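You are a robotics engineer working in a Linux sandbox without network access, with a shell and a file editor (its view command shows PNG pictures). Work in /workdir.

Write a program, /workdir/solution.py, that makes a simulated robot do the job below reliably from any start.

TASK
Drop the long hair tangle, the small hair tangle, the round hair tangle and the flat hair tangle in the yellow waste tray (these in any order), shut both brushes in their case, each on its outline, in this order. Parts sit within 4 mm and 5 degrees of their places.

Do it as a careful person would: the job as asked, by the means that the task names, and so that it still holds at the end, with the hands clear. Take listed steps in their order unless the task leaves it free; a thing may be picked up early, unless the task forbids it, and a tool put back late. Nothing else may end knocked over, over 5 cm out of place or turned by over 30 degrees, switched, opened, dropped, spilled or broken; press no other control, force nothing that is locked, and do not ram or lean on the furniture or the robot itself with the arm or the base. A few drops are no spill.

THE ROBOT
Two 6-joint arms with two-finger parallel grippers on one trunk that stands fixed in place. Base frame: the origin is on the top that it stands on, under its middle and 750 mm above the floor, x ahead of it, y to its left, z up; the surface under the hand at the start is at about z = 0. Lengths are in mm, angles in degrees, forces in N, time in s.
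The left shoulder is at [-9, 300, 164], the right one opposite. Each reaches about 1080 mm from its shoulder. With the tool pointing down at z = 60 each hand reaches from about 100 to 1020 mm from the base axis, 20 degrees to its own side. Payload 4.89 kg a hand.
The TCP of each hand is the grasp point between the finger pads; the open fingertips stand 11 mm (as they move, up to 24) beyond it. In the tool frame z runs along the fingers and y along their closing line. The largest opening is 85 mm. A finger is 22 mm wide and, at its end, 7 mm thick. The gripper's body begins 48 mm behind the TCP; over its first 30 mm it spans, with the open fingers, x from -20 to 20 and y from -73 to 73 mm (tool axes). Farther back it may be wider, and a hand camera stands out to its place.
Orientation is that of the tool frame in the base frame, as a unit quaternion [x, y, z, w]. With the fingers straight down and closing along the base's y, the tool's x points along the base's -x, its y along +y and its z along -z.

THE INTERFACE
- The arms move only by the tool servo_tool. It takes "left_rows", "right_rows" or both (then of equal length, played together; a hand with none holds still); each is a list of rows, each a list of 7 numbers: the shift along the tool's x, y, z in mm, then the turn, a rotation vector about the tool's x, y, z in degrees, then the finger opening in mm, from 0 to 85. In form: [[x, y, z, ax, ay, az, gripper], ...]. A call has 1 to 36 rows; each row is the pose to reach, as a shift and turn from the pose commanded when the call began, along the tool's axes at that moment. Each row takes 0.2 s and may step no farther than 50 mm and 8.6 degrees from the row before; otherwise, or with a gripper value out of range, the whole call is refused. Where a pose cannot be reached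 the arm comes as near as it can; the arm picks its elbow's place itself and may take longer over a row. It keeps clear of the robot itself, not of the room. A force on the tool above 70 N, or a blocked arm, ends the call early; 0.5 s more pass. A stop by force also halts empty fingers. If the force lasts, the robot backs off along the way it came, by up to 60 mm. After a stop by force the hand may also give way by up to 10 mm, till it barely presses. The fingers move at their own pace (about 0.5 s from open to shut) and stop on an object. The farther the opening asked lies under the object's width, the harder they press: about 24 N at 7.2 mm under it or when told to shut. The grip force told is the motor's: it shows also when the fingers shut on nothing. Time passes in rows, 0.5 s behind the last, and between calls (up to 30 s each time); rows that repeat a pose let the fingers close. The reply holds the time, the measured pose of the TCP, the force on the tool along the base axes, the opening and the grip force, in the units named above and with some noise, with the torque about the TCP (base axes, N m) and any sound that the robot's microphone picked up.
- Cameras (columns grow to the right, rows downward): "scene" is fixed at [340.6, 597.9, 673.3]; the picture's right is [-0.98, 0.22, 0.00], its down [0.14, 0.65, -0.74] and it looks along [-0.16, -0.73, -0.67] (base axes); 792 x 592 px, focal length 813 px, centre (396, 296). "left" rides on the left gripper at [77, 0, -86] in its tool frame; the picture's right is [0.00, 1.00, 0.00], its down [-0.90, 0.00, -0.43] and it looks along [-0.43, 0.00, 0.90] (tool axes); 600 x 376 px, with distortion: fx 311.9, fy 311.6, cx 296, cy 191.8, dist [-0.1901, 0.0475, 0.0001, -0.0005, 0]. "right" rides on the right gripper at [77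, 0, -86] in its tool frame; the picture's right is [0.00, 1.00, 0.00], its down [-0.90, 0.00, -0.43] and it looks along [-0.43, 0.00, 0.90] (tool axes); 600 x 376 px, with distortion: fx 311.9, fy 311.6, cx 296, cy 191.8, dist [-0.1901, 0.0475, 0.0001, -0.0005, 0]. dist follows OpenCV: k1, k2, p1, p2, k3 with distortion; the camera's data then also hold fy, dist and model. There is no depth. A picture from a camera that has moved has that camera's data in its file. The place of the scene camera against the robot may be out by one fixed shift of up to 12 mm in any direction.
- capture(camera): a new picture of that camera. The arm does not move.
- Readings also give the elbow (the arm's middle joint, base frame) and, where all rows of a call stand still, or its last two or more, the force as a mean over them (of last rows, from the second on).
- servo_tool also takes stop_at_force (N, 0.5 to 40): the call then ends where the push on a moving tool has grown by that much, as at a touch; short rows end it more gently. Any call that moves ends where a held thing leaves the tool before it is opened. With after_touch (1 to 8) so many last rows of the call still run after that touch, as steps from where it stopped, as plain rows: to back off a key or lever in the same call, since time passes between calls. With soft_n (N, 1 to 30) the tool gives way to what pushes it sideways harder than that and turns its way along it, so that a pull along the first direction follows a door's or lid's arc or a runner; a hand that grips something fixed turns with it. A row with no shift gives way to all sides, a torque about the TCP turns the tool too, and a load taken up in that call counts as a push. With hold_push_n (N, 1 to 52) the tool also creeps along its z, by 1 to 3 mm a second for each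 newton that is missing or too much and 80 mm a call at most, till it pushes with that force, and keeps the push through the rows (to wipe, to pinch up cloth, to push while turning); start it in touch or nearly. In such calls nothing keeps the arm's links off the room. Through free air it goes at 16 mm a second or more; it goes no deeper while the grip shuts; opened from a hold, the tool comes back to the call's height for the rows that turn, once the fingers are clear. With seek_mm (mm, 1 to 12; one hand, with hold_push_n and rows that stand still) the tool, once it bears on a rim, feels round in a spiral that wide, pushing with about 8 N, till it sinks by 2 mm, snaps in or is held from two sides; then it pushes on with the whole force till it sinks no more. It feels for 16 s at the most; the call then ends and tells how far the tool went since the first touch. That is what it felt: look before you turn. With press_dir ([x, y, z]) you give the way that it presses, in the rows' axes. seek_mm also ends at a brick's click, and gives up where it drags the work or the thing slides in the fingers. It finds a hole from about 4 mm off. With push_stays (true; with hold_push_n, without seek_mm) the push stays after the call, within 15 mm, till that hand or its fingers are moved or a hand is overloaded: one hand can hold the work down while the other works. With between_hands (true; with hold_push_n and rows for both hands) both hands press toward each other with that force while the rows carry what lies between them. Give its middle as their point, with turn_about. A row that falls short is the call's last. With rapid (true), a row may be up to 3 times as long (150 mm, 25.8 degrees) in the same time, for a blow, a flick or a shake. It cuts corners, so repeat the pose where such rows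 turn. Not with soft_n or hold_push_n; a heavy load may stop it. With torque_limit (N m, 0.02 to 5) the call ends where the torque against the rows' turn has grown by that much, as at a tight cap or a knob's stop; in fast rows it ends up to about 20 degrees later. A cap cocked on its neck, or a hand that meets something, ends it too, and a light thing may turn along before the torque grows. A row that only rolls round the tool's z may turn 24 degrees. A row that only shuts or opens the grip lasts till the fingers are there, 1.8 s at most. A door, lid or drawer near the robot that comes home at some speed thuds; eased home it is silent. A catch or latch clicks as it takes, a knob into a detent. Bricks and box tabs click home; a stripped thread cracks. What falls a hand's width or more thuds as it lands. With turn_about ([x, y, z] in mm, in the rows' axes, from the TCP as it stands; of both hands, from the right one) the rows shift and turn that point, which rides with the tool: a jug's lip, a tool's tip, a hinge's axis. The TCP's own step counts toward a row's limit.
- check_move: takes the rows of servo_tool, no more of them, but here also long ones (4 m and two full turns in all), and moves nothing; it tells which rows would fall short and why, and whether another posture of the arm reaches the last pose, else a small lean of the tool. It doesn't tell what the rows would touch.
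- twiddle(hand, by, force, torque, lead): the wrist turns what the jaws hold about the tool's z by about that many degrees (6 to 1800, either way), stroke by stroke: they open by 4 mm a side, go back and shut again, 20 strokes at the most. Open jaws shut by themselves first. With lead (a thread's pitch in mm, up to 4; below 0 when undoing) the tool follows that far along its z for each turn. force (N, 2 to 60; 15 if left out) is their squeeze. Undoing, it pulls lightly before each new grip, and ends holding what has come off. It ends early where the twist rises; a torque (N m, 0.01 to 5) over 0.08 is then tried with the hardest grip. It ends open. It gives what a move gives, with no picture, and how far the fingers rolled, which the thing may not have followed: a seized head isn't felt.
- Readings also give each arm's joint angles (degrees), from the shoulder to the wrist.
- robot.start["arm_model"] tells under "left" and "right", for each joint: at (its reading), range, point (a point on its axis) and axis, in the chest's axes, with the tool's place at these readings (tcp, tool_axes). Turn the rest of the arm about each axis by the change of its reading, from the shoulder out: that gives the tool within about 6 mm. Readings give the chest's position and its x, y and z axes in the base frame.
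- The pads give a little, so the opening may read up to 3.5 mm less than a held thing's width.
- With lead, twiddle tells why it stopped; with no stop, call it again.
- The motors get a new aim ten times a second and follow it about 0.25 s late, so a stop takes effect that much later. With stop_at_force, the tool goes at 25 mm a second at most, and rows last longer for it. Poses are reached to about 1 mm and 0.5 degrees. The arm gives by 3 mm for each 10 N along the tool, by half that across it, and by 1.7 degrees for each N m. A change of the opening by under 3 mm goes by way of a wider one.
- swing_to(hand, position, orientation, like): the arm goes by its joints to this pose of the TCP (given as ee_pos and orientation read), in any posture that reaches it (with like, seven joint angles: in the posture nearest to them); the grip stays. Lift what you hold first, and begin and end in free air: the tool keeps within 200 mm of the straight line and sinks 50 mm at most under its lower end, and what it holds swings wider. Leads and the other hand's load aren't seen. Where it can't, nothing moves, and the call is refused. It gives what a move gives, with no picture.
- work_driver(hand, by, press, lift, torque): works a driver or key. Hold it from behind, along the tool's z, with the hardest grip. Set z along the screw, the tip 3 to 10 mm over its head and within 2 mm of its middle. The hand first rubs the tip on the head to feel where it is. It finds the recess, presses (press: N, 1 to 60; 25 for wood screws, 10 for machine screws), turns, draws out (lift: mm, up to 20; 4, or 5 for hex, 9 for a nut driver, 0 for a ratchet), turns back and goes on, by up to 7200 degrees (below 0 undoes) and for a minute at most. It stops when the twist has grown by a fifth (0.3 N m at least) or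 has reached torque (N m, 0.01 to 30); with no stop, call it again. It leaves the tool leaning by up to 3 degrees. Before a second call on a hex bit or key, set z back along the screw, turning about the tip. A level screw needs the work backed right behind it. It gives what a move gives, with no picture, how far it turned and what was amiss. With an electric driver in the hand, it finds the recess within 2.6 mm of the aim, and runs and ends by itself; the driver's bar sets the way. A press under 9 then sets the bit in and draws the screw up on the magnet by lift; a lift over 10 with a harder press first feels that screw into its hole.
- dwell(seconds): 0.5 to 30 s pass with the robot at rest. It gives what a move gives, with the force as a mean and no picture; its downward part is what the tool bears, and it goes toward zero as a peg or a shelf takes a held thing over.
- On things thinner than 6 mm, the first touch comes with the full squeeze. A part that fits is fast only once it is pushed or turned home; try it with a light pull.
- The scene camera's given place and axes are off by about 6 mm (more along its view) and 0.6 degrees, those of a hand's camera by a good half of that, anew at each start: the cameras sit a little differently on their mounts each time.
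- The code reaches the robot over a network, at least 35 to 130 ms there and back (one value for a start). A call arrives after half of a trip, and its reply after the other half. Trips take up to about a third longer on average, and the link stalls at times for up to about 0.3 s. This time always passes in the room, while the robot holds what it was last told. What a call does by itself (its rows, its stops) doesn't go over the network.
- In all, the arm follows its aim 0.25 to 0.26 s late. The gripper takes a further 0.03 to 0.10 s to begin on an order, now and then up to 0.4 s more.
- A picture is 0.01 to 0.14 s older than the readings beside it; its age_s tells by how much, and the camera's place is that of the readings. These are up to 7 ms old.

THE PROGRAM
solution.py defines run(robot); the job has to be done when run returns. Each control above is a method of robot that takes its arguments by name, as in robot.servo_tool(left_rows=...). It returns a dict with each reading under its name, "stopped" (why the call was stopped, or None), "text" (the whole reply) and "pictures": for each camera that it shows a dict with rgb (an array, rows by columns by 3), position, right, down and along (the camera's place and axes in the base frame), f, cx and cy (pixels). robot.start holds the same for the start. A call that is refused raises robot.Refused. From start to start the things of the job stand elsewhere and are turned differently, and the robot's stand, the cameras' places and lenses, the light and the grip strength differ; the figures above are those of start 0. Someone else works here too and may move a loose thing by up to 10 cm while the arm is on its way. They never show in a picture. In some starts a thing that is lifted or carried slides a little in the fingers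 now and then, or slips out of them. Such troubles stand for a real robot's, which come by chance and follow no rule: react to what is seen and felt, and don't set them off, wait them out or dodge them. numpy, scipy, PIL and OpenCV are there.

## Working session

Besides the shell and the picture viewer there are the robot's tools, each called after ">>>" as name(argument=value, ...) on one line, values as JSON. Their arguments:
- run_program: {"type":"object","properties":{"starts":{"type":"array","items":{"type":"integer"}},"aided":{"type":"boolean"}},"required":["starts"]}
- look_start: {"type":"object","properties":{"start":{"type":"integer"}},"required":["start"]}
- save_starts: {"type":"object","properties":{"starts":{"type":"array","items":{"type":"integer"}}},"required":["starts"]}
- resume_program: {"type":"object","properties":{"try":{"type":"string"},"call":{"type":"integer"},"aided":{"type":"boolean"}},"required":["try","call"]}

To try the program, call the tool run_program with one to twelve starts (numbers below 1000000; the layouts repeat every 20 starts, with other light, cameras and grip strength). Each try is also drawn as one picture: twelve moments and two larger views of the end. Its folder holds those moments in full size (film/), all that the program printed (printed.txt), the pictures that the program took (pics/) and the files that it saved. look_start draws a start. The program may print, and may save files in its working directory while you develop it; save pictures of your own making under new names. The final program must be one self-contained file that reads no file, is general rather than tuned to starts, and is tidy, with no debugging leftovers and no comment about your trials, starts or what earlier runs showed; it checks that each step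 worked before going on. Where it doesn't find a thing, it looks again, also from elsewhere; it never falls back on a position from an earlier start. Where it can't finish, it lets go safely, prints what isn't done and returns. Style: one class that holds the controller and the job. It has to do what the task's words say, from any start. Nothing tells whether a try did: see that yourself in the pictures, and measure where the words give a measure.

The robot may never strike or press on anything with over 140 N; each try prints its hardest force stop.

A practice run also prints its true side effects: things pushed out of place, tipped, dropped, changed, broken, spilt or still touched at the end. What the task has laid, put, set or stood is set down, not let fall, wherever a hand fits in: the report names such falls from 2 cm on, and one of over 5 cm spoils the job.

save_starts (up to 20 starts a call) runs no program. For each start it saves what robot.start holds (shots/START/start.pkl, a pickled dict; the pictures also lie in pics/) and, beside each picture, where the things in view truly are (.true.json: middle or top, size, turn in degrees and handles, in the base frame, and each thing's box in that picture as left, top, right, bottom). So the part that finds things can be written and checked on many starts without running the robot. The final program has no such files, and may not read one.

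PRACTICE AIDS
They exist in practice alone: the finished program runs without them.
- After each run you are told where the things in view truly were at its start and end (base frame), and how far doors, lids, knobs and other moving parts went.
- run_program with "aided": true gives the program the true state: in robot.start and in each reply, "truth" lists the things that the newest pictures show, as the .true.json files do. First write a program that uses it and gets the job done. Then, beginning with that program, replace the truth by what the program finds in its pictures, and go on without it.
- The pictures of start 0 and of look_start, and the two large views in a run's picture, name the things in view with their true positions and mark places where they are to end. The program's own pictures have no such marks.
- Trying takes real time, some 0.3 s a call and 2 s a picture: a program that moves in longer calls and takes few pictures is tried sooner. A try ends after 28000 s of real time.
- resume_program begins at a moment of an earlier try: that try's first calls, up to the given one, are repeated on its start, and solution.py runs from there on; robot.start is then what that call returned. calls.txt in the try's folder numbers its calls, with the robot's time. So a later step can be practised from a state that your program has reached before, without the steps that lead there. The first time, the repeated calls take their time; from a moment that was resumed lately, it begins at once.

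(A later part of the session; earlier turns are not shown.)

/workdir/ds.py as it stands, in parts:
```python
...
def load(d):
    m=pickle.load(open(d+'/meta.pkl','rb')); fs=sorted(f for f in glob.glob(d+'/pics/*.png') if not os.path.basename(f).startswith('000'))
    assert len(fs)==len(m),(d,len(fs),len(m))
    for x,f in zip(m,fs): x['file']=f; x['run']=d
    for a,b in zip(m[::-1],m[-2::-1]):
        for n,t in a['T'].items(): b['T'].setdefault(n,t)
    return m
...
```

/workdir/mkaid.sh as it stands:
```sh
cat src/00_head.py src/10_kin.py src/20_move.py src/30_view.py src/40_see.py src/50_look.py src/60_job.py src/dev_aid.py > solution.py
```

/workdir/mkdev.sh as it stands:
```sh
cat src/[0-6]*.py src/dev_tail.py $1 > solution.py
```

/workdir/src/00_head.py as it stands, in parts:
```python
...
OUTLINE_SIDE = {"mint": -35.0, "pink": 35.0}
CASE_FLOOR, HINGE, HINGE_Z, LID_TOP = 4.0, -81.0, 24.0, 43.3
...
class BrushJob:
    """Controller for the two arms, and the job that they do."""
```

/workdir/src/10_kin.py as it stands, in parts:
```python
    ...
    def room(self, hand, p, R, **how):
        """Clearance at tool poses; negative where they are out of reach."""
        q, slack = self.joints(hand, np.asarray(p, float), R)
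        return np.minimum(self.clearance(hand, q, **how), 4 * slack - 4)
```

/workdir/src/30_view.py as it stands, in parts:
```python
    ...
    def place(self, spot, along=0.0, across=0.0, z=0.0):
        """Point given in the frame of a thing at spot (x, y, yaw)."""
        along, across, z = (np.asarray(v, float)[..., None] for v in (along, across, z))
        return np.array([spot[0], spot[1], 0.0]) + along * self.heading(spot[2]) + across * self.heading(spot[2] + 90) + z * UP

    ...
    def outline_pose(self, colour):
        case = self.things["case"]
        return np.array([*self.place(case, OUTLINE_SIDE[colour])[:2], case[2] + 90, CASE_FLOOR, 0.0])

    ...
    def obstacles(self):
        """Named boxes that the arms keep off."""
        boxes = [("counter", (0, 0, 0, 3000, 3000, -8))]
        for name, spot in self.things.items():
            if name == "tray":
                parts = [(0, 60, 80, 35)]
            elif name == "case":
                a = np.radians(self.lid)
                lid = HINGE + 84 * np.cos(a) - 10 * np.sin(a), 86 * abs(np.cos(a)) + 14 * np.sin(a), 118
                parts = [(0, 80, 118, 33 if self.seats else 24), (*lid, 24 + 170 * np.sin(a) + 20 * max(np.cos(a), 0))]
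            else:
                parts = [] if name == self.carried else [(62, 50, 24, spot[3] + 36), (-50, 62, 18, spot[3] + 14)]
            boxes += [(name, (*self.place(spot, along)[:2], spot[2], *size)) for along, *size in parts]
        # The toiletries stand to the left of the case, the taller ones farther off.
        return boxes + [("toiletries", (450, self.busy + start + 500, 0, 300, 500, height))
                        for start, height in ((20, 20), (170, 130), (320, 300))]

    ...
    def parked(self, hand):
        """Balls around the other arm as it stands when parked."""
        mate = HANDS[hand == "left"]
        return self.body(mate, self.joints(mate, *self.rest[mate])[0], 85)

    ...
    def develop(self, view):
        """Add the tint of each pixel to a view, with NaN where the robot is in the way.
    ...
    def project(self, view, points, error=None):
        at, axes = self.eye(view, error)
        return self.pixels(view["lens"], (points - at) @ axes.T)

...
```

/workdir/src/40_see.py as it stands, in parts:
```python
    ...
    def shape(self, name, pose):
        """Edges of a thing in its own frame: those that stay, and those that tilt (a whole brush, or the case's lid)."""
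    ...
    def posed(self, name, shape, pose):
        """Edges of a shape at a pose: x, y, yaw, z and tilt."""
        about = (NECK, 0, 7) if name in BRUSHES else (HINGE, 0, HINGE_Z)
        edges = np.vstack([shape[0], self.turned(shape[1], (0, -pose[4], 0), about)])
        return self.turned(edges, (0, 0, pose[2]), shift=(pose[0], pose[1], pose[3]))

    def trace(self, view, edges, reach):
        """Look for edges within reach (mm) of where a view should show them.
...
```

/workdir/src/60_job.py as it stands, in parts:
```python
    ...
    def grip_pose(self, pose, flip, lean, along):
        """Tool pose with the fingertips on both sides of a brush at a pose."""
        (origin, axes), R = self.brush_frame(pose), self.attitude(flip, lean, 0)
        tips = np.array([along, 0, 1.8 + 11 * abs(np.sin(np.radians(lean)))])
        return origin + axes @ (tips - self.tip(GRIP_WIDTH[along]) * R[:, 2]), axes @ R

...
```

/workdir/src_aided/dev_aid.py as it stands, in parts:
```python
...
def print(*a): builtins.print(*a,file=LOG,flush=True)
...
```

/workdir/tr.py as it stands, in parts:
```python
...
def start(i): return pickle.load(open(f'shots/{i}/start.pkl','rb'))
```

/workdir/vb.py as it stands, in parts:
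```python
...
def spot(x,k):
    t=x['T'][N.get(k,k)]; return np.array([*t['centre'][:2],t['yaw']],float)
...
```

>>> run_program(starts=[20])

```text
start 20: the program ran to its end; ended at 571 s after 180 calls; force stops 0; side effects: none; picture: runs/018_start20/film.png
truly, at the start (base frame, mm): long hair tangle middle [348.0, -227.0, 32.0]; waste tray top [451.0, -403.0, 4.0], turned -88.0 degrees; small hair tangle middle [391.0, -229.0, 32.0]; round hair tangle middle [328.0, -111.0, 32.0]; flat hair tangle middle [288.0, -110.0, 32.0]; brush case middle [257.0, 91.0, 12.0], turned 173.0 degrees; mint hairbrush middle [248.0, -104.0, 14.0], turned -5.0 degrees; pink hairbrush middle [304.0, -234.0, 14.0], turned 4.0 degrees; yellow waste tray middle [451.0, -403.0, 18.0], turned -88.0 degrees; brush case lid middle [420.0, 72.0, 15.0], turned to 176.0 degrees (shut 0.0, open 176.0)
truly, at the end (base frame, mm): long hair tangle middle [422.0, -429.0, 9.0]; waste tray top [451.0, -403.0, 4.0], turned -88.0 degrees; small hair tangle middle [483.0, -383.0, 8.0]; round hair tangle middle [482.0, -427.0, 9.0]; flat hair tangle middle [418.0, -381.0, 8.0]; brush case middle [257.0, 91.0, 12.0], turned 173.0 degrees; mint hairbrush middle [291.0, 86.0, 19.0], turned -97.0 degrees; pink hairbrush middle [304.0, -237.0, 14.0], turned 2.0 degrees
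truly, parts that move: brush case lid turns from 0 (shut) to 176 (open) degrees: 176 at the start, 176 to 176 on the way, 176 at the end
Setback: found no better place for the pink brush.
Setback: found no better place for the pink brush.
Setback: found no better place for the pink brush.
Setback: found no better place for the pink brush.
Setback: found no better place for the pink brush.
Giving up: too many setbacks.
Not done: the pink brush is not on its outline; the case is not shut.
seats [array([ 0.9,  1.4, -0. ])]
```

```bash
cd /workdir && ls runs/018_start20 | head -20; cat runs/018_start20/log.txt | cut -c1-220 | head -230
```

```text
calls.txt
film
film.png
log.txt
meta.pkl
pics
printed.txt
solution.py
0 survey
    pic 0 left survey
    pic 1 right survey
    pic 2 right survey
     search case -> [(np.float64(256.0), np.float64(88.0), np.int64(172))]
     search tray -> [(np.float64(456.0), np.float64(-400.0), np.int64(-88))]
     search mint -> [(np.float64(252.0), np.float64(-108.0), np.int64(-4)), (np.float64(116.00000000000001), np.float64(-76.0), np.int64(160))]
     search pink -> [(np.float64(304.0), np.float64(-236.0), np.int64(4)), (np.float64(164.0), np.float64(-252.0), np.int64(-172))]
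13 calibrate left
13 inspect case left
    pic 3 left calibrate/inspect
     fit case -> (array([255.37,  92.09, 173.1 ,   0.  , 176.  ]), 654, np.float64(0.8935509040652881))
     agree (654, np.float64(0.8929022293187366))
    pic 4 left calibrate
    pic 5 left calibrate
    pic 6 left calibrate
     fit outlines -> (array([256.23,  89.85, 172.92,   0.  , 176.  ]), 1277, np.float64(0.9696850937472665))
40 calibrate right
40 inspect case right
    pic 7 right calibrate/inspect
     fit case -> (array([257.51,  94.55, 173.92,   0.  , 176.  ]), 647, np.float64(0.8373537793118833))
     agree (646, np.float64(0.7584112998181818))
    pic 8 right calibrate
    pic 9 right calibrate
    pic 10 right calibrate
     fit outlines -> (array([255.25,  91.62, 173.16,   0.  , 176.  ]), 1303, np.float64(0.9851922991423813))
65 inspect mint
    pic 11 right clean/inspect
     fit mint -> (array([ 246.89, -104.07,   -5.04,    0.  ,    0.  ]), 199, np.float64(0.7657522573730786))
     hair_on mint -> [np.float64(41.90131578947375), np.float64(78.49999999999989)]
71 pluck mint 78.49999999999989
    pic 12 right clean/pluck/hold_down
     agree (199, np.float64(0.7383742218792324))
     unmoved mint -> True
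    play clean/pluck/hold_down left None off [-0.04 -0.25 -4.63] w 0.2 
88 pinch [ 325.09 -110.97   52.  ] [[ 1.   -0.09  0.  ]
 [-0.09 -1.    0.  ]
 [ 0.    0.   -1.  ]] 150.0
    play clean/pluck/pinch/move right None off [-0.19  0.07 -0.2 ] w 50.0 
    play clean/pluck/pinch/move right None off [ 0.41 -0.53  0.  ] w 50.0 
108 discard
    pic 13 right clean/discard
     fit tray -> (array([ 449.96, -402.38,  -87.97,    0.  ,    0.  ]), 115, np.float64(0.9410530649235892))
    play clean/discard/move right None off [-0.22 -0.14 -0.4 ] w 1.1 
    pic 14 right clean/discard
     hair_in_tray [ 484.72 -423.16   20.  ] -> 694
122 inspect mint
    pic 15 right clean/inspect
     fit mint -> (array([ 247.35, -104.24,   -4.93,    0.  ,    0.  ]), 199, np.float64(0.8256251474874421))
     hair_on mint -> [np.float64(41.570512820512754)]
126 pluck mint 41.570512820512754
    pic 16 right clean/pluck/hold_down
     agree (199, np.float64(0.7990884096033989))
     unmoved mint -> True
    play clean/pluck/hold_down left None off [ 0.75  0.5  -5.11] w 0.2 
139 pinch [ 288.77 -107.81   52.  ] [[ 1.   -0.09  0.  ]
 [-0.09 -1.    0.  ]
 [ 0.    0.   -1.  ]] 150.0
    play clean/pluck/pinch/move right None off [-1.37  0.51 -0.3 ] w 50.2 
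    play clean/pluck/pinch/move right None off [-0.47  0.31  0.2 ] w 50.2 
158 discard
    pic 17 right clean/discard
     fit tray -> (array([ 448.96, -402.83,  -88.43,    0.  ,    0.  ]), 133, np.float64(0.8511640270792648))
    play clean/discard/move right None off [ 0.03  1.18 -0.8 ] w 0.0 
    pic 18 right clean/discard
     hair_in_tray [ 414.37 -381.78   20.  ] -> 151
171 inspect mint
    pic 19 right clean/inspect
     fit mint -> (array([ 247.27, -104.16,   -4.74,    0.  ,    0.  ]), 199, np.float64(0.8996580690122067))
     hair_on mint -> []
175 inspect pink
    pic 20 right clean/inspect
     fit pink -> (array([ 303.01, -234.26,    3.3 ,    0.  ,    0.  ]), 199, np.float64(0.9227777110831942))
     hair_on pink -> [np.float64(45.39965694682667), np.float64(86.50292397660816)]
177 pluck pink 86.50292397660816
    pic 21 right clean/pluck/hold_down
     agree (88, np.float64(0.7625238978286253))
     unmoved pink -> True
    play clean/pluck/hold_down left None off [-1.82  0.16 -5.01] w 0.2 
191 pinch [ 389.37 -229.28   52.  ] [[-1.   -0.06  0.  ]
 [-0.06  1.    0.  ]
 [ 0.    0.   -1.  ]] 150.0
    play clean/pluck/pinch/move right None off [-1.07 -0.92 -0.8 ] w 50.6 
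    play clean/pluck/pinch/move right None off [ 0.03 -0.22 -0.5 ] w 50.6 
210 discard
    pic 22 right clean/discard
     fit tray -> (array([ 449.23, -401.37,  -88.36,    0.  ,    0.  ]), 107, np.float64(0.9426956993625114))
    play clean/discard/move right None off [-0.09  0.3  -0.9 ] w 0.1 
    pic 23 right clean/discard
     hair_in_tray [ 482.59 -378.4    20.  ] -> 188
222 inspect pink
    pic 24 right clean/inspect
     fit pink -> (array([ 303.1 , -234.59,    3.29,    0.  ,    0.  ]), 199, np.float64(0.9058712248275747))
     hair_on pink -> [np.float64(44.46699669966999)]
226 pluck pink 44.46699669966999
    pic 25 right clean/pluck/hold_down
     agree (140, np.float64(0.8629636076865524))
     unmoved pink -> True
    play clean/pluck/hold_down left None off [ 1.09 -0.01 -5.21] w 0.2 
240 pinch [ 347.49 -232.03   52.  ] [[ 0.97 -0.25  0.  ]
 [-0.25 -0.97  0.  ]
 [ 0.    0.   -1.  ]] 150.0
    play clean/pluck/pinch/move right None off [-1.29 -1.47  0.5 ] w 50.3 
    play clean/pluck/pinch/move right None off [-0.09 -0.17  0.1 ] w 50.3 
260 discard
    pic 26 right clean/discard
     fit tray -> (array([ 449.19, -402.78,  -88.52,    0.  ,    0.  ]), 115, np.float64(0.9668737606754212))
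    play clean/discard/move right None off [0.23 0.55 0.2 ] w 1.0 
    pic 27 right clean/discard
     hair_in_tray [ 415.77 -425.65   20.  ] -> 823
272 inspect pink
    pic 28 right clean/inspect
     fit pink -> (array([ 303.14, -236.59,    1.97,    0.  ,    0.  ]), 199, np.float64(0.9327651273559509))
     hair_on pink -> []
275 gather
275 stow mint
275 inspect mint
    pic 29 right stow/inspect
     fit mint -> (array([ 247.14, -103.94,   -4.72,    0.  ,    0.  ]), 199, np.float64(0.8861276379333105))
278 inspect case right
    pic 30 right stow/inspect
     fit case -> (array([255.03,  90.8 , 173.27,   0.  , 176.  ]), 648, np.float64(0.9482243505796136))
281 carry mint [289.79  86.69 263.27   4.     0.  ] ('right', 0, 12, -13.0)
    pic 31 right stow/carry/take_hold
     fit mint -> (array([ 247.6 , -103.04,   -4.95,    0.  ,    0.  ]), 185, np.float64(0.6452482159783169))
     agree (185, np.float64(0.8092900972303715))
     unmoved mint -> True
    play stow/carry/take_hold/move right None off [-0.2  -0.11  0.17] w 35.3 
    pic 32 right stow/carry
     agree (259, np.float64(0.7809497850936867))
     unmoved case -> True
     fit mint -> (array([289.81,  85.71, 263.16,  50.17,  -1.  ]), 95, np.float64(0.9045552305726849))
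     fit mint -> (array([289.85,  85.85, 263.18,  50.35,  -0.78]), 95, np.float64(0.8972202670452832))
     fit mint -> (array([289.8 ,  85.55, 263.17,  49.93,  -1.16]), 95, np.float64(0.9045492469299034))
     fit mint -> (array([289.81,  85.63, 263.17,  49.67,  -1.72]), 95, np.float64(0.8959802269004703))
     fit mint -> (array([289.83,  85.78, 263.18,  50.68,  -0.15]), 95, np.float64(0.8972300786082508))
     landing_pose right -> (array([291.89, 105.44,  31.63]), array([[ 0.11,  0.99, -0.03],
       [ 0.97, -0.12, -0.22],
       [-0.22, -0.  , -0.97]]))
    play stow/carry/move right stopped in row 11 (right hand): the force on the tool changed by as much as was asked; the commanded pose now lies on the row's line, as far along as the tool got off [ 0.91 -0.54  4.57] w 
306 inspect mint
    pic 33 right stow/inspect
     fit mint -> (array([289.13,  86.7 , 263.24,   4.  ,   0.  ]), 139, np.float64(0.9512988509944887))
     fit case -> (array([255.41,  92.14, 173.24,   0.  , 176.  ]), 353, np.float64(0.7192344663217012))
     relative [289.13  86.7  263.24   4.     0.  ] -> [ 1.43 -0.88 -0.    4.    0.  ]
     relative [289.13  86.7  263.24   4.     0.  ] -> [-34.12   1.43  90.     4.     0.  ]
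310 stow pink
310 inspect pink
    pic 34 right stow/inspect
     fit pink -> (array([ 304.32, -235.84,    1.96,    0.  ,    0.  ]), 199, np.float64(0.9327651273559512))
314 lay_elsewhere pink
   ! lay_elsewhere found no better place for the pink brush {'left': (0.2, [399.9, 300.1, 417.6]), 'right': (84.8, [307.0, -299.1, 129.5])}
   ! stow found no better place for the pink brush {'left': (0.2, [399.9, 300.1, 417.6]), 'right': (84.8, [307.0, -299.1, 129.5])}
>> Setback: found no better place for the pink brush.
314 back_off
314 survey
    pic 35 left survey
    pic 36 right survey
    pic 37 right survey
     search case -> [(np.float64(256.0), np.float64(96.0), np.int64(172))]
     search tray -> [(np.float64(452.0), np.float64(-400.0), np.int64(-88))]
     search pink -> [(np.float64(304.0), np.float64(-236.0), np.int64(4)), (np.float64(164.0), np.float64(-244.0), np.int64(-176)), (np.float64(276.0), np.float64(-240.0), np.int64(-176))]
360 stow pink
360 inspect pink
    pic 38 right stow/inspect
     fit pink -> (array([ 303.06, -236.79,    2.01,    0.  ,    0.  ]), 199, np.float64(0.9568451624775861))
368 lay_elsewhere pink
   ! lay_elsewhere found no better place for the pink brush {'left': (85.3, [400.5, 299.4, 419.4]), 'right': (84.8, [309.3, -201.5, 115.7])}
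   ! stow found no better place for the pink brush {'left': (85.3, [400.5, 299.4, 419.4]), 'right': (84.8, [309.3, -201.5, 115.7])}
>> Setback: found no better place for the pink brush.
368 back_off
368 survey
    pic 39 left survey
    pic 40 right survey
    pic 41 right survey
     search case -> [(np.float64(256.0), np.float64(96.0), np.int64(172))]
     search tray -> [(np.float64(452.0), np.float64(-404.0), np.int64(-88))]
     search pink -> [(np.float64(304.0), np.float64(-236.0), np.int64(4)), (np.float64(164.0), np.float64(-244.0), np.int64(-176)), (np.float64(276.0), np.float64(-240.0), np.int64(-176))]
415 stow pink
415 inspect pink
    pic 42 right stow/inspect
     fit pink -> (array([ 302.82, -236.68,    1.97,    0.  ,    0.  ]), 199, np.float64(0.9529355542522332))
424 lay_elsewhere pink
   ! lay_elsewhere found no better place for the pink brush {'left': (85.3, [398.3, 301.7, 420.3]), 'right': (84.8, [306.1, -204.0, 116.1])}
   ! stow found no better place for the pink brush {'left': (85.3, [398.3, 301.7, 420.3]), 'right': (84.8, [306.1, -204.0, 116.1])}
>> Setback: found no better place for the pink brush.
424 back_off
424 survey
    pic 43 left survey
    pic 44 right survey
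    pic 45 right survey
     search case -> [(np.float64(256.0), np.float64(96.0), np.int64(172))]
     search tray -> [(np.float64(452.0), np.float64(-396.0), np.int64(-88))]
     search pink -> [(np.float64(304.0), np.float64(-236.0), np.int64(4)), (np.float64(164.0), np.float64(-244.0), np.int64(-176)), (np.float64(276.0), np.float64(-240.0), np.int64(-176))]
470 stow pink
470 inspect pink
    pic 46 right stow/inspect
     fit pink -> (array([ 303.04, -236.6 ,    1.95,    0.  ,    0.  ]), 199, np.float64(0.9397057894556137))
480 lay_elsewhere pink
   ! lay_elsewhere found no better place for the pink brush {'left': (85.3, [400.1, 299.2, 418.2]), 'right': (84.8, [307.0, -200.3, 117.0])}
   ! stow found no better place for the pink brush {'left': (85.3, [400.1, 299.2, 418.2]), 'right': (84.8, [307.0, -200.3, 117.0])}
>> Setback: found no better place for the pink brush.
480 back_off
480 survey
    pic 47 left survey
    pic 48 right survey
    pic 49 right survey
     search case -> [(np.float64(256.0), np.float64(96.0), np.int64(172))]
     search tray -> [(np.float64(452.0), np.float64(-400.0), np.int64(-88))]
     search pink -> [(np.float64(304.0), np.float64(-236.0), np.int64(4)), (np.float64(276.0), np.float64(-240.0), np.int64(-176)), (np.float64(164.0), np.float64(-244.0), np.int64(-176))]
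526 stow pink
526 inspect pink
    pic 50 right stow/inspect
     fit pink -> (array([ 303.11, -236.71,    1.95,    0.  ,    0.  ]), 199, np.float64(0.9195353625593312))
535 lay_elsewhere pink
   ! lay_elsewhere found no better place for the pink brush {'left': (85.3, [400.7, 300.4, 419.4]), 'right': (84.8, [304.1, -203.0, 116.0])}
   ! stow found no better place for the pink brush {'left': (85.3, [400.7, 300.4, 419.4]), 'right': (84.8, [304.1, -203.0, 116.0])}
>> Setback: found no better place for the pink brush.
>> Giving up: too many setbacks.
535 back_off
>> Not done: the pink brush is not on its outline; the case is not shut.
{'case': array([255.41,  92.14, 173.24,   0.  , 176.  ]), 'tray': array([ 449.19, -402.78,  -88.52,    0.  ,    0.  ]), 'pink': array([ 303.11, -236.71,    1.95,    0.  ,    0.  ])} {'mint': array([-34.12,   1.43,  90.  
```

View /workdir/runs/018_start20/film.png

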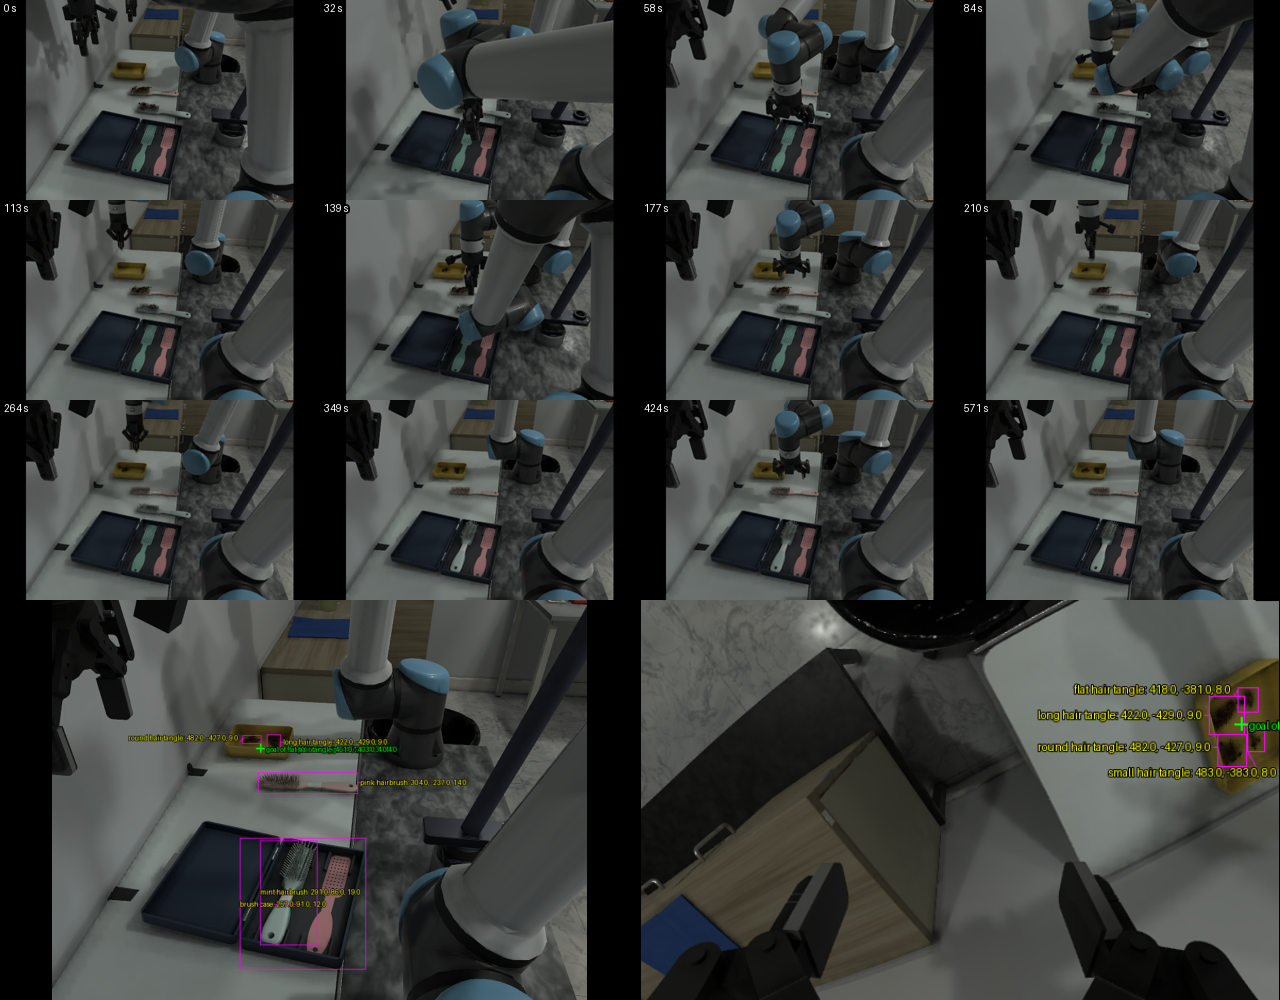

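```bash
cd /workdir && cat > off.py <<'EOF'
"""offline helpers: rebuild job state from a run's meta.pkl"""
import pickle, glob, json, numpy as np, cv2, importlib.util, os
np.set_printoptions(linewidth=200,suppress=True,precision=2)
def load_mod():
    src=''.join(open(f).read() for f in sorted(glob.glob('/workdir/src/[0-9]*.py')))
    import types
    m=types.ModuleType('sol'); exec(compile(src,'sol','exec'),m.__dict__); return m
S=load_mod()
class Fake:
    class Refused(Exception): pass
    def __init__(s,n): s.start=pickle.load(open(f'/workdir/shots/{n%20}/start.pkl','rb'))
def rundir(r):
    return r if os.path.isdir(r) else sorted(glob.glob(f'/workdir/runs/{r}*'))[0]
_meta={}
def meta(r):
    d=rundir(r)
    if d not in _meta: _meta[d]=pickle.load(open(d+'/meta.pkl','rb'))
    return _meta[d]
def picfile(r,k):
    fs=sorted(f for f in glob.glob(rundir(r)+'/pics/*.png') if not os.path.basename(f).startswith('000'))
    return fs[k]
def state(r,k,view=True):
    d=rundir(r); M=meta(r)[k]
    b=S.BrushJob(Fake(int(d.split('start')[-1])))
    b.things={n:x.copy() for n,x in M['things'].items()}; b.seats=dict(M['seats']); b.carried=M['carried']
    b.mount_error=dict(M['err']); b.white=dict(M['white']); b.wall=M['wall']; b.busy=M['busy']; b.aim=dict(M['pose'])
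    from scipy.spatial.transform import Rotation
    for h in S.HANDS:
        b.now[h+'_ee_pos']=M['pose'][h][0]; b.now[h+'_orientation']=Rotation.from_matrix(M['pose'][h][1]).as_quat(); b.now[h+'_grip_width']=M['w'][h]; b.opening[h]=min(85,M['w'][h])
    v=None
    if view:
        v=dict(M['view'],rgb=cv2.imread(picfile(r,k))[...,::-1]); v=b.develop(v)
    return b,v
def draw(b,v,items,scale=2,gamma=0.7):
    im=cv2.resize((255*(v['rgb'][...,::-1]/255.)**gamma).astype(np.uint8),None,fx=scale,fy=scale,interpolation=cv2.INTER_CUBIC)
    for name,pose in items:
        e=b.posed(name,b.shape(name,pose),pose); idx,clear,off,_=b.trace(v,e,3.6)
        for (x,y),c,o in zip(b.project(v,e[idx,:3]),clear,off):
            cv2.circle(im,(int((x+.5)*scale),int((y+.5)*scale)),1,(0,255,0) if c>0.3 and abs(o)<1.8 else (0,0,255),-1)
    return im
EOF
ls runs/018_start20/pics | head -8; cat > t.py <<'EOF'
from off import *
b,v=state('018',34)
print(b.things,b.wall,b.busy)
goal=b.outline_pose('pink')
import itertools
for hand,flip,lean in itertools.product(S.HANDS,(0,180),(0,12,-12,25,-25)):
    r=[]
    for pose in (b.things['pink'],goal):
        p,R=b.grip_pose(pose,flip,lean,-13)
        touch=('pink','counter','case') if pose[3]>2 else ('pink','counter')
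        r.append(b.room(hand,p+np.linspace(0,90,3)[:,None]*S.UP,R,opening=35,touch=touch,other=b.parked(hand)))
    print(hand,flip,lean,r)
EOF
python t.py; diff <(sed -n '/def obstacles/,/return/p' src_aided/*.py) <(sed -n '/def obstacles/,/return/p' src/*.py); sed -n '/def choose_grip/,/return best/p' src_aided/*.py
```

```text
000_left.json
000_left.png
000_right.json
000_right.png
000_scene.json
000_scene.png
003_left.json
003_left.png
{'case': array([255.41,  92.14, 173.24,   0.  , 176.  ]), 'tray': array([ 449.19, -402.78,  -88.52,    0.  ,    0.  ]), 'pink': array([ 303.14, -236.59,    1.97,    0.  ,    0.  ])} 590.0 215.98548018831053
left 0 0 [array([11.01, 27.42, 20.82]), array([ 1.67, 46.67, 91.67])]
left 0 12 [array([  4.41,  -6.77, -16.41]), array([ 2.93, 47.93, 76.69])]
left 0 -12 [array([ 3.98, 41.93, 40.93]), array([ 2.93, 47.93, 90.79])]
left 0 25 [array([  3.06,  -8.4 , -22.99]), array([-7.52, 19.74, 49.6 ])]
left 0 -25 [array([-2.18, 40.64, 50.77]), array([ 1.92, 46.92, 76.39])]
left 180 0 [array([11.01, 27.42, 20.82]), array([ 1.67, 46.67, 91.67])]
left 180 12 [array([  4.41,  -6.77, -16.41]), array([ 2.93, 47.93, 76.69])]
left 180 -12 [array([ 3.98, 41.93, 41.39]), array([ 2.93, 47.93, 92.93])]
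left 180 25 [array([  3.06,  -8.4 , -22.99]), array([-7.52, 19.74, 49.6 ])]
left 180 -25 [array([-2.18, 40.64, 50.77]), array([ 1.92, 46.92, 89.79])]
right 0 0 [array([11.01, 45.3 , 73.84]), array([ 1.67, 46.67, 73.07])]
right 0 12 [array([-17.81,  11.22,  43.71]), array([ 2.93, 47.93, 62.51])]
right 0 -12 [array([ 3.98, 43.33, 87.31]), array([ 2.93, 47.93, 81.8 ])]
right 0 25 [array([-67.71, -40.8 ,  -5.04]), array([ 1.92, 46.92, 49.65])]
right 0 -25 [array([-2.18, 40.64, 85.33]), array([ 1.92, 46.92, 88.13])]
right 180 0 [array([11.01, 13.85, 13.85]), array([ 1.67, 46.67, 77.59])]
right 180 12 [array([-17.81,  11.22,  22.74]), array([ 2.93, 47.93, 64.32])]
right 180 -12 [array([3.98, 6.56, 6.56]), array([ 2.93, 47.93, 90.7 ])]
right 180 25 [array([-67.71, -40.8 ,  -5.04]), array([ 1.92, 46.92, 51.24])]
right 180 -25 [array([-2.18, -0.06, -0.06]), array([ 1.92, 46.92, 91.92])]
8,10c8,10
<                 parts = [(0, 80, 118, 44)] if self.lid == 0 else [(0, 80, 118, 24), (-166, 86, 118, 34)]
<                 if 0 < self.lid < 150:
<                     parts[1] = (-80, 25, 118, 195)
---
>                 a = np.radians(self.lid)
>                 lid = HINGE + 84 * np.cos(a) - 10 * np.sin(a), 86 * abs(np.cos(a)) + 14 * np.sin(a), 118
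>                 parts = [(0, 80, 118, 33 if self.seats else 24), (*lid, 24 + 170 * np.sin(a) + 20 * max(np.cos(a), 0))]
12c12
<                 parts = [] if name == self.carried else [(62, 50, 24, 36), (-50, 62, 18, 14)]
---
>                 parts = [] if name == self.carried else [(62, 50, 24, spot[3] + 36), (-50, 62, 18, spot[3] + 14)]
    def choose_grip(self, colour, goal, floor, alongs=(NECK,)):
        """Hand, camera side, lean and place with which a brush can be both gripped and laid at goal, or None."""
        best = (-np.inf, None)
        for hand, flip, lean, along in itertools.product(HANDS, (0, 180), (0, 12, -12, 25, -25), alongs):
            rooms = []
            for spot, level in ((self.things[colour], self.floor[colour]), (goal, floor)):
                p, R = self.grip_pose(spot, level, flip, lean, along)
                touch = (colour, "counter", "case") if level else (colour, "counter")
                rooms.append(self.room(hand, p + np.linspace(0, 90, 3)[:, None] * UP, R, opening=GRIP_WIDTH[along] + 16,
                                       touch=touch, other=self.parked(hand)).min())
            score = min(*rooms, 22) - 0.2 * abs(lean) - 7 * (flip > 0) - (hand == "left") + self.rng.uniform(0, 8 * self.setbacks)
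            if min(rooms) > 3 and score > best[0]:
                best = score, (hand, flip, lean, along)
        return best[1]
```

```bash
cd /workdir && python - <<'EOF'
import re
p='src/30_view.py'; s=open(p).read()
old=s[s.index('            if name == "tray":\n                parts = [(0, 60, 80, 35)]'):s.index('        # The toiletries stand')]
new='''            if name == "tray":
                parts = [(0, 0, 60, 80, 35)]
            elif name == "case":
                a = np.radians(self.lid)
                lid = HINGE + 84 * np.cos(a) - 10 * np.sin(a), 0, 86 * abs(np.cos(a)) + 14 * np.sin(a), 118
                parts = [(0, 0, 80, 118, 24), (*lid, 24 + 170 * np.sin(a) + 20 * max(np.cos(a), 0))]
                parts += [(OUTLINE_SIDE[colour], 66, 18, 46, 34) for colour in self.seats]
            else:
                parts = [] if name == self.carried else [(62, 0, 50, 24, spot[3] + 36), (-50, 0, 62, 18, spot[3] + 14)]
            boxes += [(name, (*self.place(spot, along, across)[:2], spot[2], *size)) for along, across, *size in parts]
'''
s=s.replace(old,new); open(p,'w').write(s)
EOF
python t.py | head -14; sh mkdev.sh; grep -n "" runs/018_start20/calls.txt | sed -n 120,140p
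```

```text
{'case': array([255.41,  92.14, 173.24,   0.  , 176.  ]), 'tray': array([ 449.19, -402.78,  -88.52,    0.  ,    0.  ]), 'pink': array([ 303.14, -236.59,    1.97,    0.  ,    0.  ])} 590.0 215.98548018831053
left 0 0 [array([11.01, 27.42, 20.82]), array([10.67, 55.67, 97.4 ])]
left 0 12 [array([  4.41,  -6.77, -16.41]), array([11.93, 56.93, 76.69])]
left 0 -12 [array([ 3.98, 41.93, 40.93]), array([11.93, 53.95, 90.79])]
left 0 25 [array([  3.06,  -8.4 , -22.99]), array([-7.52, 19.74, 49.6 ])]
left 0 -25 [array([-2.18, 40.64, 50.77]), array([10.92, 50.42, 76.39])]
left 180 0 [array([11.01, 27.42, 20.82]), array([10.67, 55.67, 97.4 ])]
left 180 12 [array([  4.41,  -6.77, -16.41]), array([11.93, 56.93, 76.69])]
left 180 -12 [array([ 3.98, 41.93, 41.39]), array([11.93, 53.95, 96.22])]
left 180 25 [array([  3.06,  -8.4 , -22.99]), array([-7.52, 19.74, 49.6 ])]
left 180 -25 [array([-2.18, 40.64, 50.77]), array([10.92, 50.42, 89.79])]
right 0 0 [array([11.01, 45.3 , 73.84]), array([10.67, 55.67, 73.07])]
right 0 12 [array([-17.81,  11.22,  43.71]), array([11.93, 56.93, 62.51])]
right 0 -12 [array([ 3.98, 43.33, 87.31]), array([11.93, 53.95, 81.8 ])]
120:120 285.1 s servo_tool
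121:121 285.2 s capture
122:122 287.1 s servo_tool
123:123 289.5 s servo_tool
124:124 290.7 s servo_tool
125:125 292.6 s servo_tool
126:126 297.9 s servo_tool
127:127 297.9 s capture
128:128 300.1 s servo_tool
129:129 302.9 s servo_tool
130:130 304.1 s servo_tool
131:131 306.0 s servo_tool
132:132 310.1 s servo_tool
133:133 310.1 s capture
134:134 314.1 s servo_tool
135:135 314.2 s capture
136:136 348.6 s servo_tool
137:137 351.2 s servo_tool
138:138 351.2 s capture
139:139 354.0 s servo_tool
140:140 356.4 s servo_tool
```

>>> run_program(starts=[21,22,23])

```text
start 21: the program ran to its end; ended at 421 s after 181 calls; force stops 0; side effects: none; picture: runs/019_start21/film.png
truly, at the start (base frame, mm): long hair tangle middle [353.0, -529.0, 32.0]; waste tray top [473.0, -689.0, 4.0], turned -112.0 degrees; small hair tangle middle [390.0, -551.0, 32.0]; round hair tangle middle [508.0, -387.0, 32.0]; flat hair tangle middle [468.0, -389.0, 32.0]; brush case middle [458.0, -193.0, 12.0], turned -48.0 degrees; mint hairbrush middle [428.0, -386.0, 14.0], turned -1.0 degrees; pink hairbrush middle [310.0, -516.0, 14.0], turned -23.0 degrees; brush case lid middle [350.0, -71.0, 15.0], turned to 176.0 degrees (shut 0.0, open 176.0); old toothbrush middle [260.0, 115.0, 8.0], turned -10.0 degrees; brush-cleaning rake middle [251.0, 180.0, 7.0], turned 10.0 degrees; yellow waste tray middle [473.0, -689.0, 18.0], turned -112.0 degrees; lilac hairbrush middle [306.0, 260.0, 14.0], turned 3.0 degrees
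truly, at the end (base frame, mm): long hair tangle middle [435.0, -694.0, 9.0]; waste tray top [473.0, -689.0, 4.0], turned -112.0 degrees; small hair tangle middle [510.0, -678.0, 8.0]; round hair tangle middle [499.0, -727.0, 9.0]; flat hair tangle middle [449.0, -656.0, 8.0]; brush case middle [460.0, -192.0, 12.0], turned -48.0 degrees; plastic cup middle [405.0, 350.0, 50.0], turned -90.0 degrees; yellow waste tray middle [473.0, -689.0, 18.0], turned -112.0 degrees; lilac hairbrush middle [306.0, 260.0, 14.0], turned 3.0 degrees; sponge middle [250.0, 350.0, 16.0]; hair dryer middle [467.0, 462.0, 35.0], turned -90.0 degrees; spray bottle middle [440.0, 595.0, 135.0], turned 0.0 degrees
truly, parts that move: brush case lid turns from 0 (shut) to 176 (open) degrees: 176 at the start, -0 to 176 on the way, -0 at the end; hair dryer switch slides from 0 (shut) to 24 (open) mm: -0 at the start, -0 to -0 on the way, -0 at the end
The job is done.
seats [array([ 0.5,  0. , -0.2]), array([-1.5,  0.1,  0.3])]

start 22: the program ran to its end; ended at 433 s after 177 calls; force stops 0; side effects: none; picture: runs/019_start22/film.png
truly, at the start (base frame, mm): long hair tangle middle [444.0, -281.0, 32.0]; waste tray top [287.0, -428.0, 4.0], turned -70.0 degrees; small hair tangle middle [485.0, -292.0, 32.0]; round hair tangle middle [255.0, -124.0, 32.0]; flat hair tangle middle [215.0, -119.0, 32.0]; brush case middle [299.0, 71.0, 12.0], turned -74.0 degrees; mint hairbrush middle [176.0, -110.0, 14.0], turned -11.0 degrees; pink hairbrush middle [399.0, -279.0, 14.0], turned -8.0 degrees; yellow waste tray middle [287.0, -428.0, 18.0], turned -70.0 degrees; brush case lid middle [255.0, 228.0, 15.0], turned to 176.0 degrees (shut 0.0, open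 176.0)
truly, at the end (base frame, mm): long hair tangle middle [268.0, -458.0, 9.0]; waste tray top [287.0, -428.0, 4.0], turned -70.0 degrees; small hair tangle middle [330.0, -396.0, 8.0]; round hair tangle middle [326.0, -438.0, 9.0]; brush case middle [303.0, 67.0, 12.0], turned -74.0 degrees
truly, parts that move: brush case lid turns from 0 (shut) to 176 (open) degrees: 176 at the start, -0 to 176 on the way, -0 at the end
The job is done.
seats [array([ 1. , -0.7, -0.1]), array([-0.4,  1.7, -0.2])]

start 23: the program ran to its end; ended at 411 s after 180 calls; force stops 0; side effects: none; picture: runs/019_start23/film.png
truly, at the start (base frame, mm): long hair tangle middle [430.0, -299.0, 32.0]; waste tray top [407.0, -473.0, 4.0], turned -62.0 degrees; small hair tangle middle [471.0, -311.0, 32.0]; round hair tangle middle [433.0, -213.0, 32.0]; flat hair tangle middle [393.0, -215.0, 32.0]; brush case middle [330.0, 6.0, 12.0], turned -8.0 degrees; mint hairbrush middle [353.0, -213.0, 14.0], turned 0.0 degrees; pink hairbrush middle [385.0, -297.0, 14.0], turned -8.0 degrees; yellow waste tray middle [407.0, -473.0, 18.0], turned -62.0 degrees; brush case lid middle [167.0, 28.0, 15.0], turned to 176.0 degrees (shut 0.0, open 176.0)
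truly, at the end (base frame, mm): long hair tangle middle [391.0, -508.0, 9.0]; waste tray top [407.0, -473.0, 4.0], turned -62.0 degrees; small hair tangle middle [442.0, -436.0, 8.0]; round hair tangle middle [446.0, -478.0, 9.0]; flat hair tangle middle [368.0, -466.0, 8.0]; brush case middle [337.0, 7.0, 12.0], turned -9.0 degrees; old toothbrush middle [260.0, 315.0, 8.0], turned -10.0 degrees
truly, parts that move: brush case lid turns from 0 (shut) to 176 (open) degrees: 176 at the start, -0 to 176 on the way, -0 at the end
The job is done.
seats [array([-0.4, -0.6, -0.4]), array([-1.7,  1.2,  0.1])]
```

```bash
cd /workdir && for s in 21 22 23; do echo == $s; sed -n '/stow pink/,$p' runs/019_start$s/log.txt | grep -v '^ *\[' | cut -c1-230 | tail -32; done; grep hair_in_tray runs/019_start22/log.txt
```

```text
== 21
    pic 38 right stow/inspect
     fit pink -> (array([ 481.26, -216.99,   41.66,    4.  ,    0.  ]), 139, np.float64(0.9655027448705749))
     fit case -> (array([ 459.06, -191.94,  -48.61,    0.  ,  176.  ]), 179, np.float64(0.953061072374128))
     relative [ 481.26 -216.99   41.66    4.      0.  ] -> [0.1  1.53 0.27 4.   0.  ]
     relative [ 481.26 -216.99   41.66    4.      0.  ] -> [33.47  0.1  90.27  4.    0.  ]
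371 inspect case
    pic 39 right shut_lid/inspect
     fit case -> (array([ 459.35, -191.79,  -48.63,    0.  ,  176.  ]), 425, np.float64(0.9258888943625523))
373 swing_lid 1 [82.0]
    pic 40 right shut_lid/swing_lid
     agree (108, np.float64(0.9027042194871109))
     unmoved lid -> True
    play shut_lid/swing_lid/move right None off [0.3  0.19 1.04] w 58.6 
392 inspect case
    pic 41 right shut_lid/inspect
     fit case -> (array([ 459.34, -190.13,  -48.45,    0.  ,   82.32]), 534, np.float64(0.9727664801372571))
394 swing_lid -1 [0, 12, 25, 40]
    pic 42 right shut_lid/swing_lid
     agree (118, np.float64(0.5988539109458599))
     unmoved lid -> True
    play shut_lid/swing_lid/move right None off [0.03 0.1  0.87] w 58.5 
    play shut_lid/swing_lid right None off [ 0.31 -1.06  1.38] w 44.1 click
    play shut_lid/swing_lid/grip right None off [ 0.31 -1.06  1.38] w 55.4 click
    play shut_lid/swing_lid/move right None off [-0.08 -0.08 -0.33] w 55.4 click
412 inspect case
    play shut_lid/inspect/travel right None off [-0.76 -0.47  0.  ] w 85.2 click
    pic 43 right shut_lid/inspect
     fit case -> (array([ 460.76, -190.88,  -48.63,    0.  ,    0.  ]), 176, np.float64(0.971139904711032))
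414 back_off
    play park/travel right None off [-1.2  0.2  1.1] w 85.2 click
>> The job is done.
{'case': array([ 460.76, -190.88,  -48.63,    0.  ,    0.  ]), 'tray': array([ 473.42, -688.44, -111.88,    0.  ,    0.  ])} {'mint': array([-34.49,   0.04,  89.85,   4.  ,   0.  ]), 'pink': array([33.47,  0.1 , 90.27,  4.  ,  0. 
== 22
    pic 38 right stow/inspect
     fit pink -> (array([312.5 ,  38.34,  16.02,   4.  ,   0.  ]), 139, np.float64(0.965502744870575))
     fit case -> (array([301.21,  71.14, -73.78,   0.  , 176.  ]), 261, np.float64(0.9454127340273477))
     relative [312.5   38.34  16.02   4.     0.  ] -> [ 1.68  0.36 -0.2   4.    0.  ]
     relative [312.5   38.34  16.02   4.     0.  ] -> [34.64  1.68 89.8   4.    0.  ]
380 inspect case
    pic 39 right shut_lid/inspect
     fit case -> (array([301.25,  71.23, -73.96,   0.  , 176.  ]), 455, np.float64(0.8785810210469432))
382 swing_lid 1 [82.0]
    pic 40 right shut_lid/swing_lid
     agree (82, np.float64(0.6758185537891718))
     unmoved lid -> True
    play shut_lid/swing_lid/move right None off [ 0.11  0.95 -0.29] w 58.0 
402 inspect case
    pic 41 right shut_lid/inspect
     fit case -> (array([302.83,  67.68, -73.75,   0.  ,  82.86]), 526, np.float64(0.8952524718190139))
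404 swing_lid -1 [0, 12, 25, 40]
    pic 42 right shut_lid/swing_lid
     agree (131, np.float64(0.5690503407504093))
     unmoved lid -> True
    play shut_lid/swing_lid/move right None off [-0.34  0.96  0.85] w 58.1 
    play shut_lid/swing_lid right None off [ 0.61 -0.54  1.74] w 44.0 click
    play shut_lid/swing_lid/grip right None off [-0.29 -0.94  1.44] w 56.7 click
    play shut_lid/swing_lid/move right None off [ 1.42 -0.08 -1.25] w 56.7 click
424 inspect case
    play shut_lid/inspect/travel right None off [ 2.82 -1.9  -0.28] w 85.3 click
    pic 43 right shut_lid/inspect
     fit case -> (array([303.98,  67.03, -73.38,   0.  ,   0.  ]), 174, np.float64(0.9711381165272627))
426 back_off
    play park/travel right None off [1.6 0.8 3. ] w 85.3 click
>> The job is done.
{'case': array([303.98,  67.03, -73.38,   0.  ,   0.  ]), 'tray': array([ 287.84, -427.28,  -69.06,    0.  ,    0.  ])} {'mint': array([-34.01,  -0.66,  89.86,   4.  ,   0.  ]), 'pink': array([34.64,  1.68, 89.8 ,  4.  ,  0.  ])} 
== 23
    pic 38 right stow/inspect
     fit pink -> (array([364.62,   4.69,  82.15,   4.  ,   0.  ]), 139, np.float64(0.9655027448705749))
     fit case -> (array([331.49,   8.13,  -8.  ,   0.  , 176.  ]), 182, np.float64(0.9090498439783642))
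     relative [364.62   4.69  82.15   4.     0.  ] -> [1.2  1.72 0.14 4.   0.  ]
     relative [364.62   4.69  82.15   4.     0.  ] -> [33.28  1.2  90.14  4.    0.  ]
358 inspect case
    pic 39 right shut_lid/inspect
     fit case -> (array([331.7 ,   7.49,  -8.1 ,   0.  , 176.  ]), 425, np.float64(0.8926527493489395))
360 swing_lid 1 [82.0]
    pic 40 right shut_lid/swing_lid
     agree (96, np.float64(0.9527136981012891))
     unmoved lid -> True
    play shut_lid/swing_lid/move right None off [ 1.39  0.41 -0.14] w 57.9 
380 inspect case
    pic 41 right shut_lid/inspect
     fit case -> (array([335.16,   8.24,  -8.59,   0.  ,  84.79]), 434, np.float64(0.9451842090336025))
383 swing_lid -1 [0, 12, 25, 40]
    pic 42 right shut_lid/swing_lid
     agree (131, np.float64(0.534702924406828))
     unmoved lid -> True
    play shut_lid/swing_lid/move right None off [-0.25  1.07 -0.97] w 58.3 
    play shut_lid/swing_lid right None off [ 0.64 -0.98  0.23] w 44.0 click
    play shut_lid/swing_lid/grip right None off [ 0.34 -1.08 -0.97] w 55.9 click
    play shut_lid/swing_lid/move right None off [ 0.14 -0.86  0.11] w 55.9 click
400 inspect case
    play shut_lid/inspect/travel right None off [-0.23 -0.74  0.92] w 85.2 click
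    pic 43 right shut_lid/inspect
     fit case -> (array([338.4 ,   8.07,  -8.98,   0.  ,   0.  ]), 172, np.float64(0.9635383989691182))
403 back_off
    play park/travel right None off [ 1.3 -0.2  1.3] w 85.2 click
>> The job is done.
{'case': array([338.4 ,   8.07,  -8.98,   0.  ,   0.  ]), 'tray': array([ 408.76, -472.29,  -62.02,    0.  ,    0.  ])} {'mint': array([-35.43,  -0.62,  89.6 ,   4.  ,   0.  ]), 'pink': array([33.28,  1.2 , 90.14,  4.  ,  0.  ])} 
     hair_in_tray [ 327.74 -436.3    20.  ] -> 773
     hair_in_tray [ 247.82 -419.02   20.  ] -> 197
     hair_in_tray [ 312.58 -395.35   20.  ] -> 315
     hair_in_tray [ 263.95 -459.97   20.  ] -> 881
```

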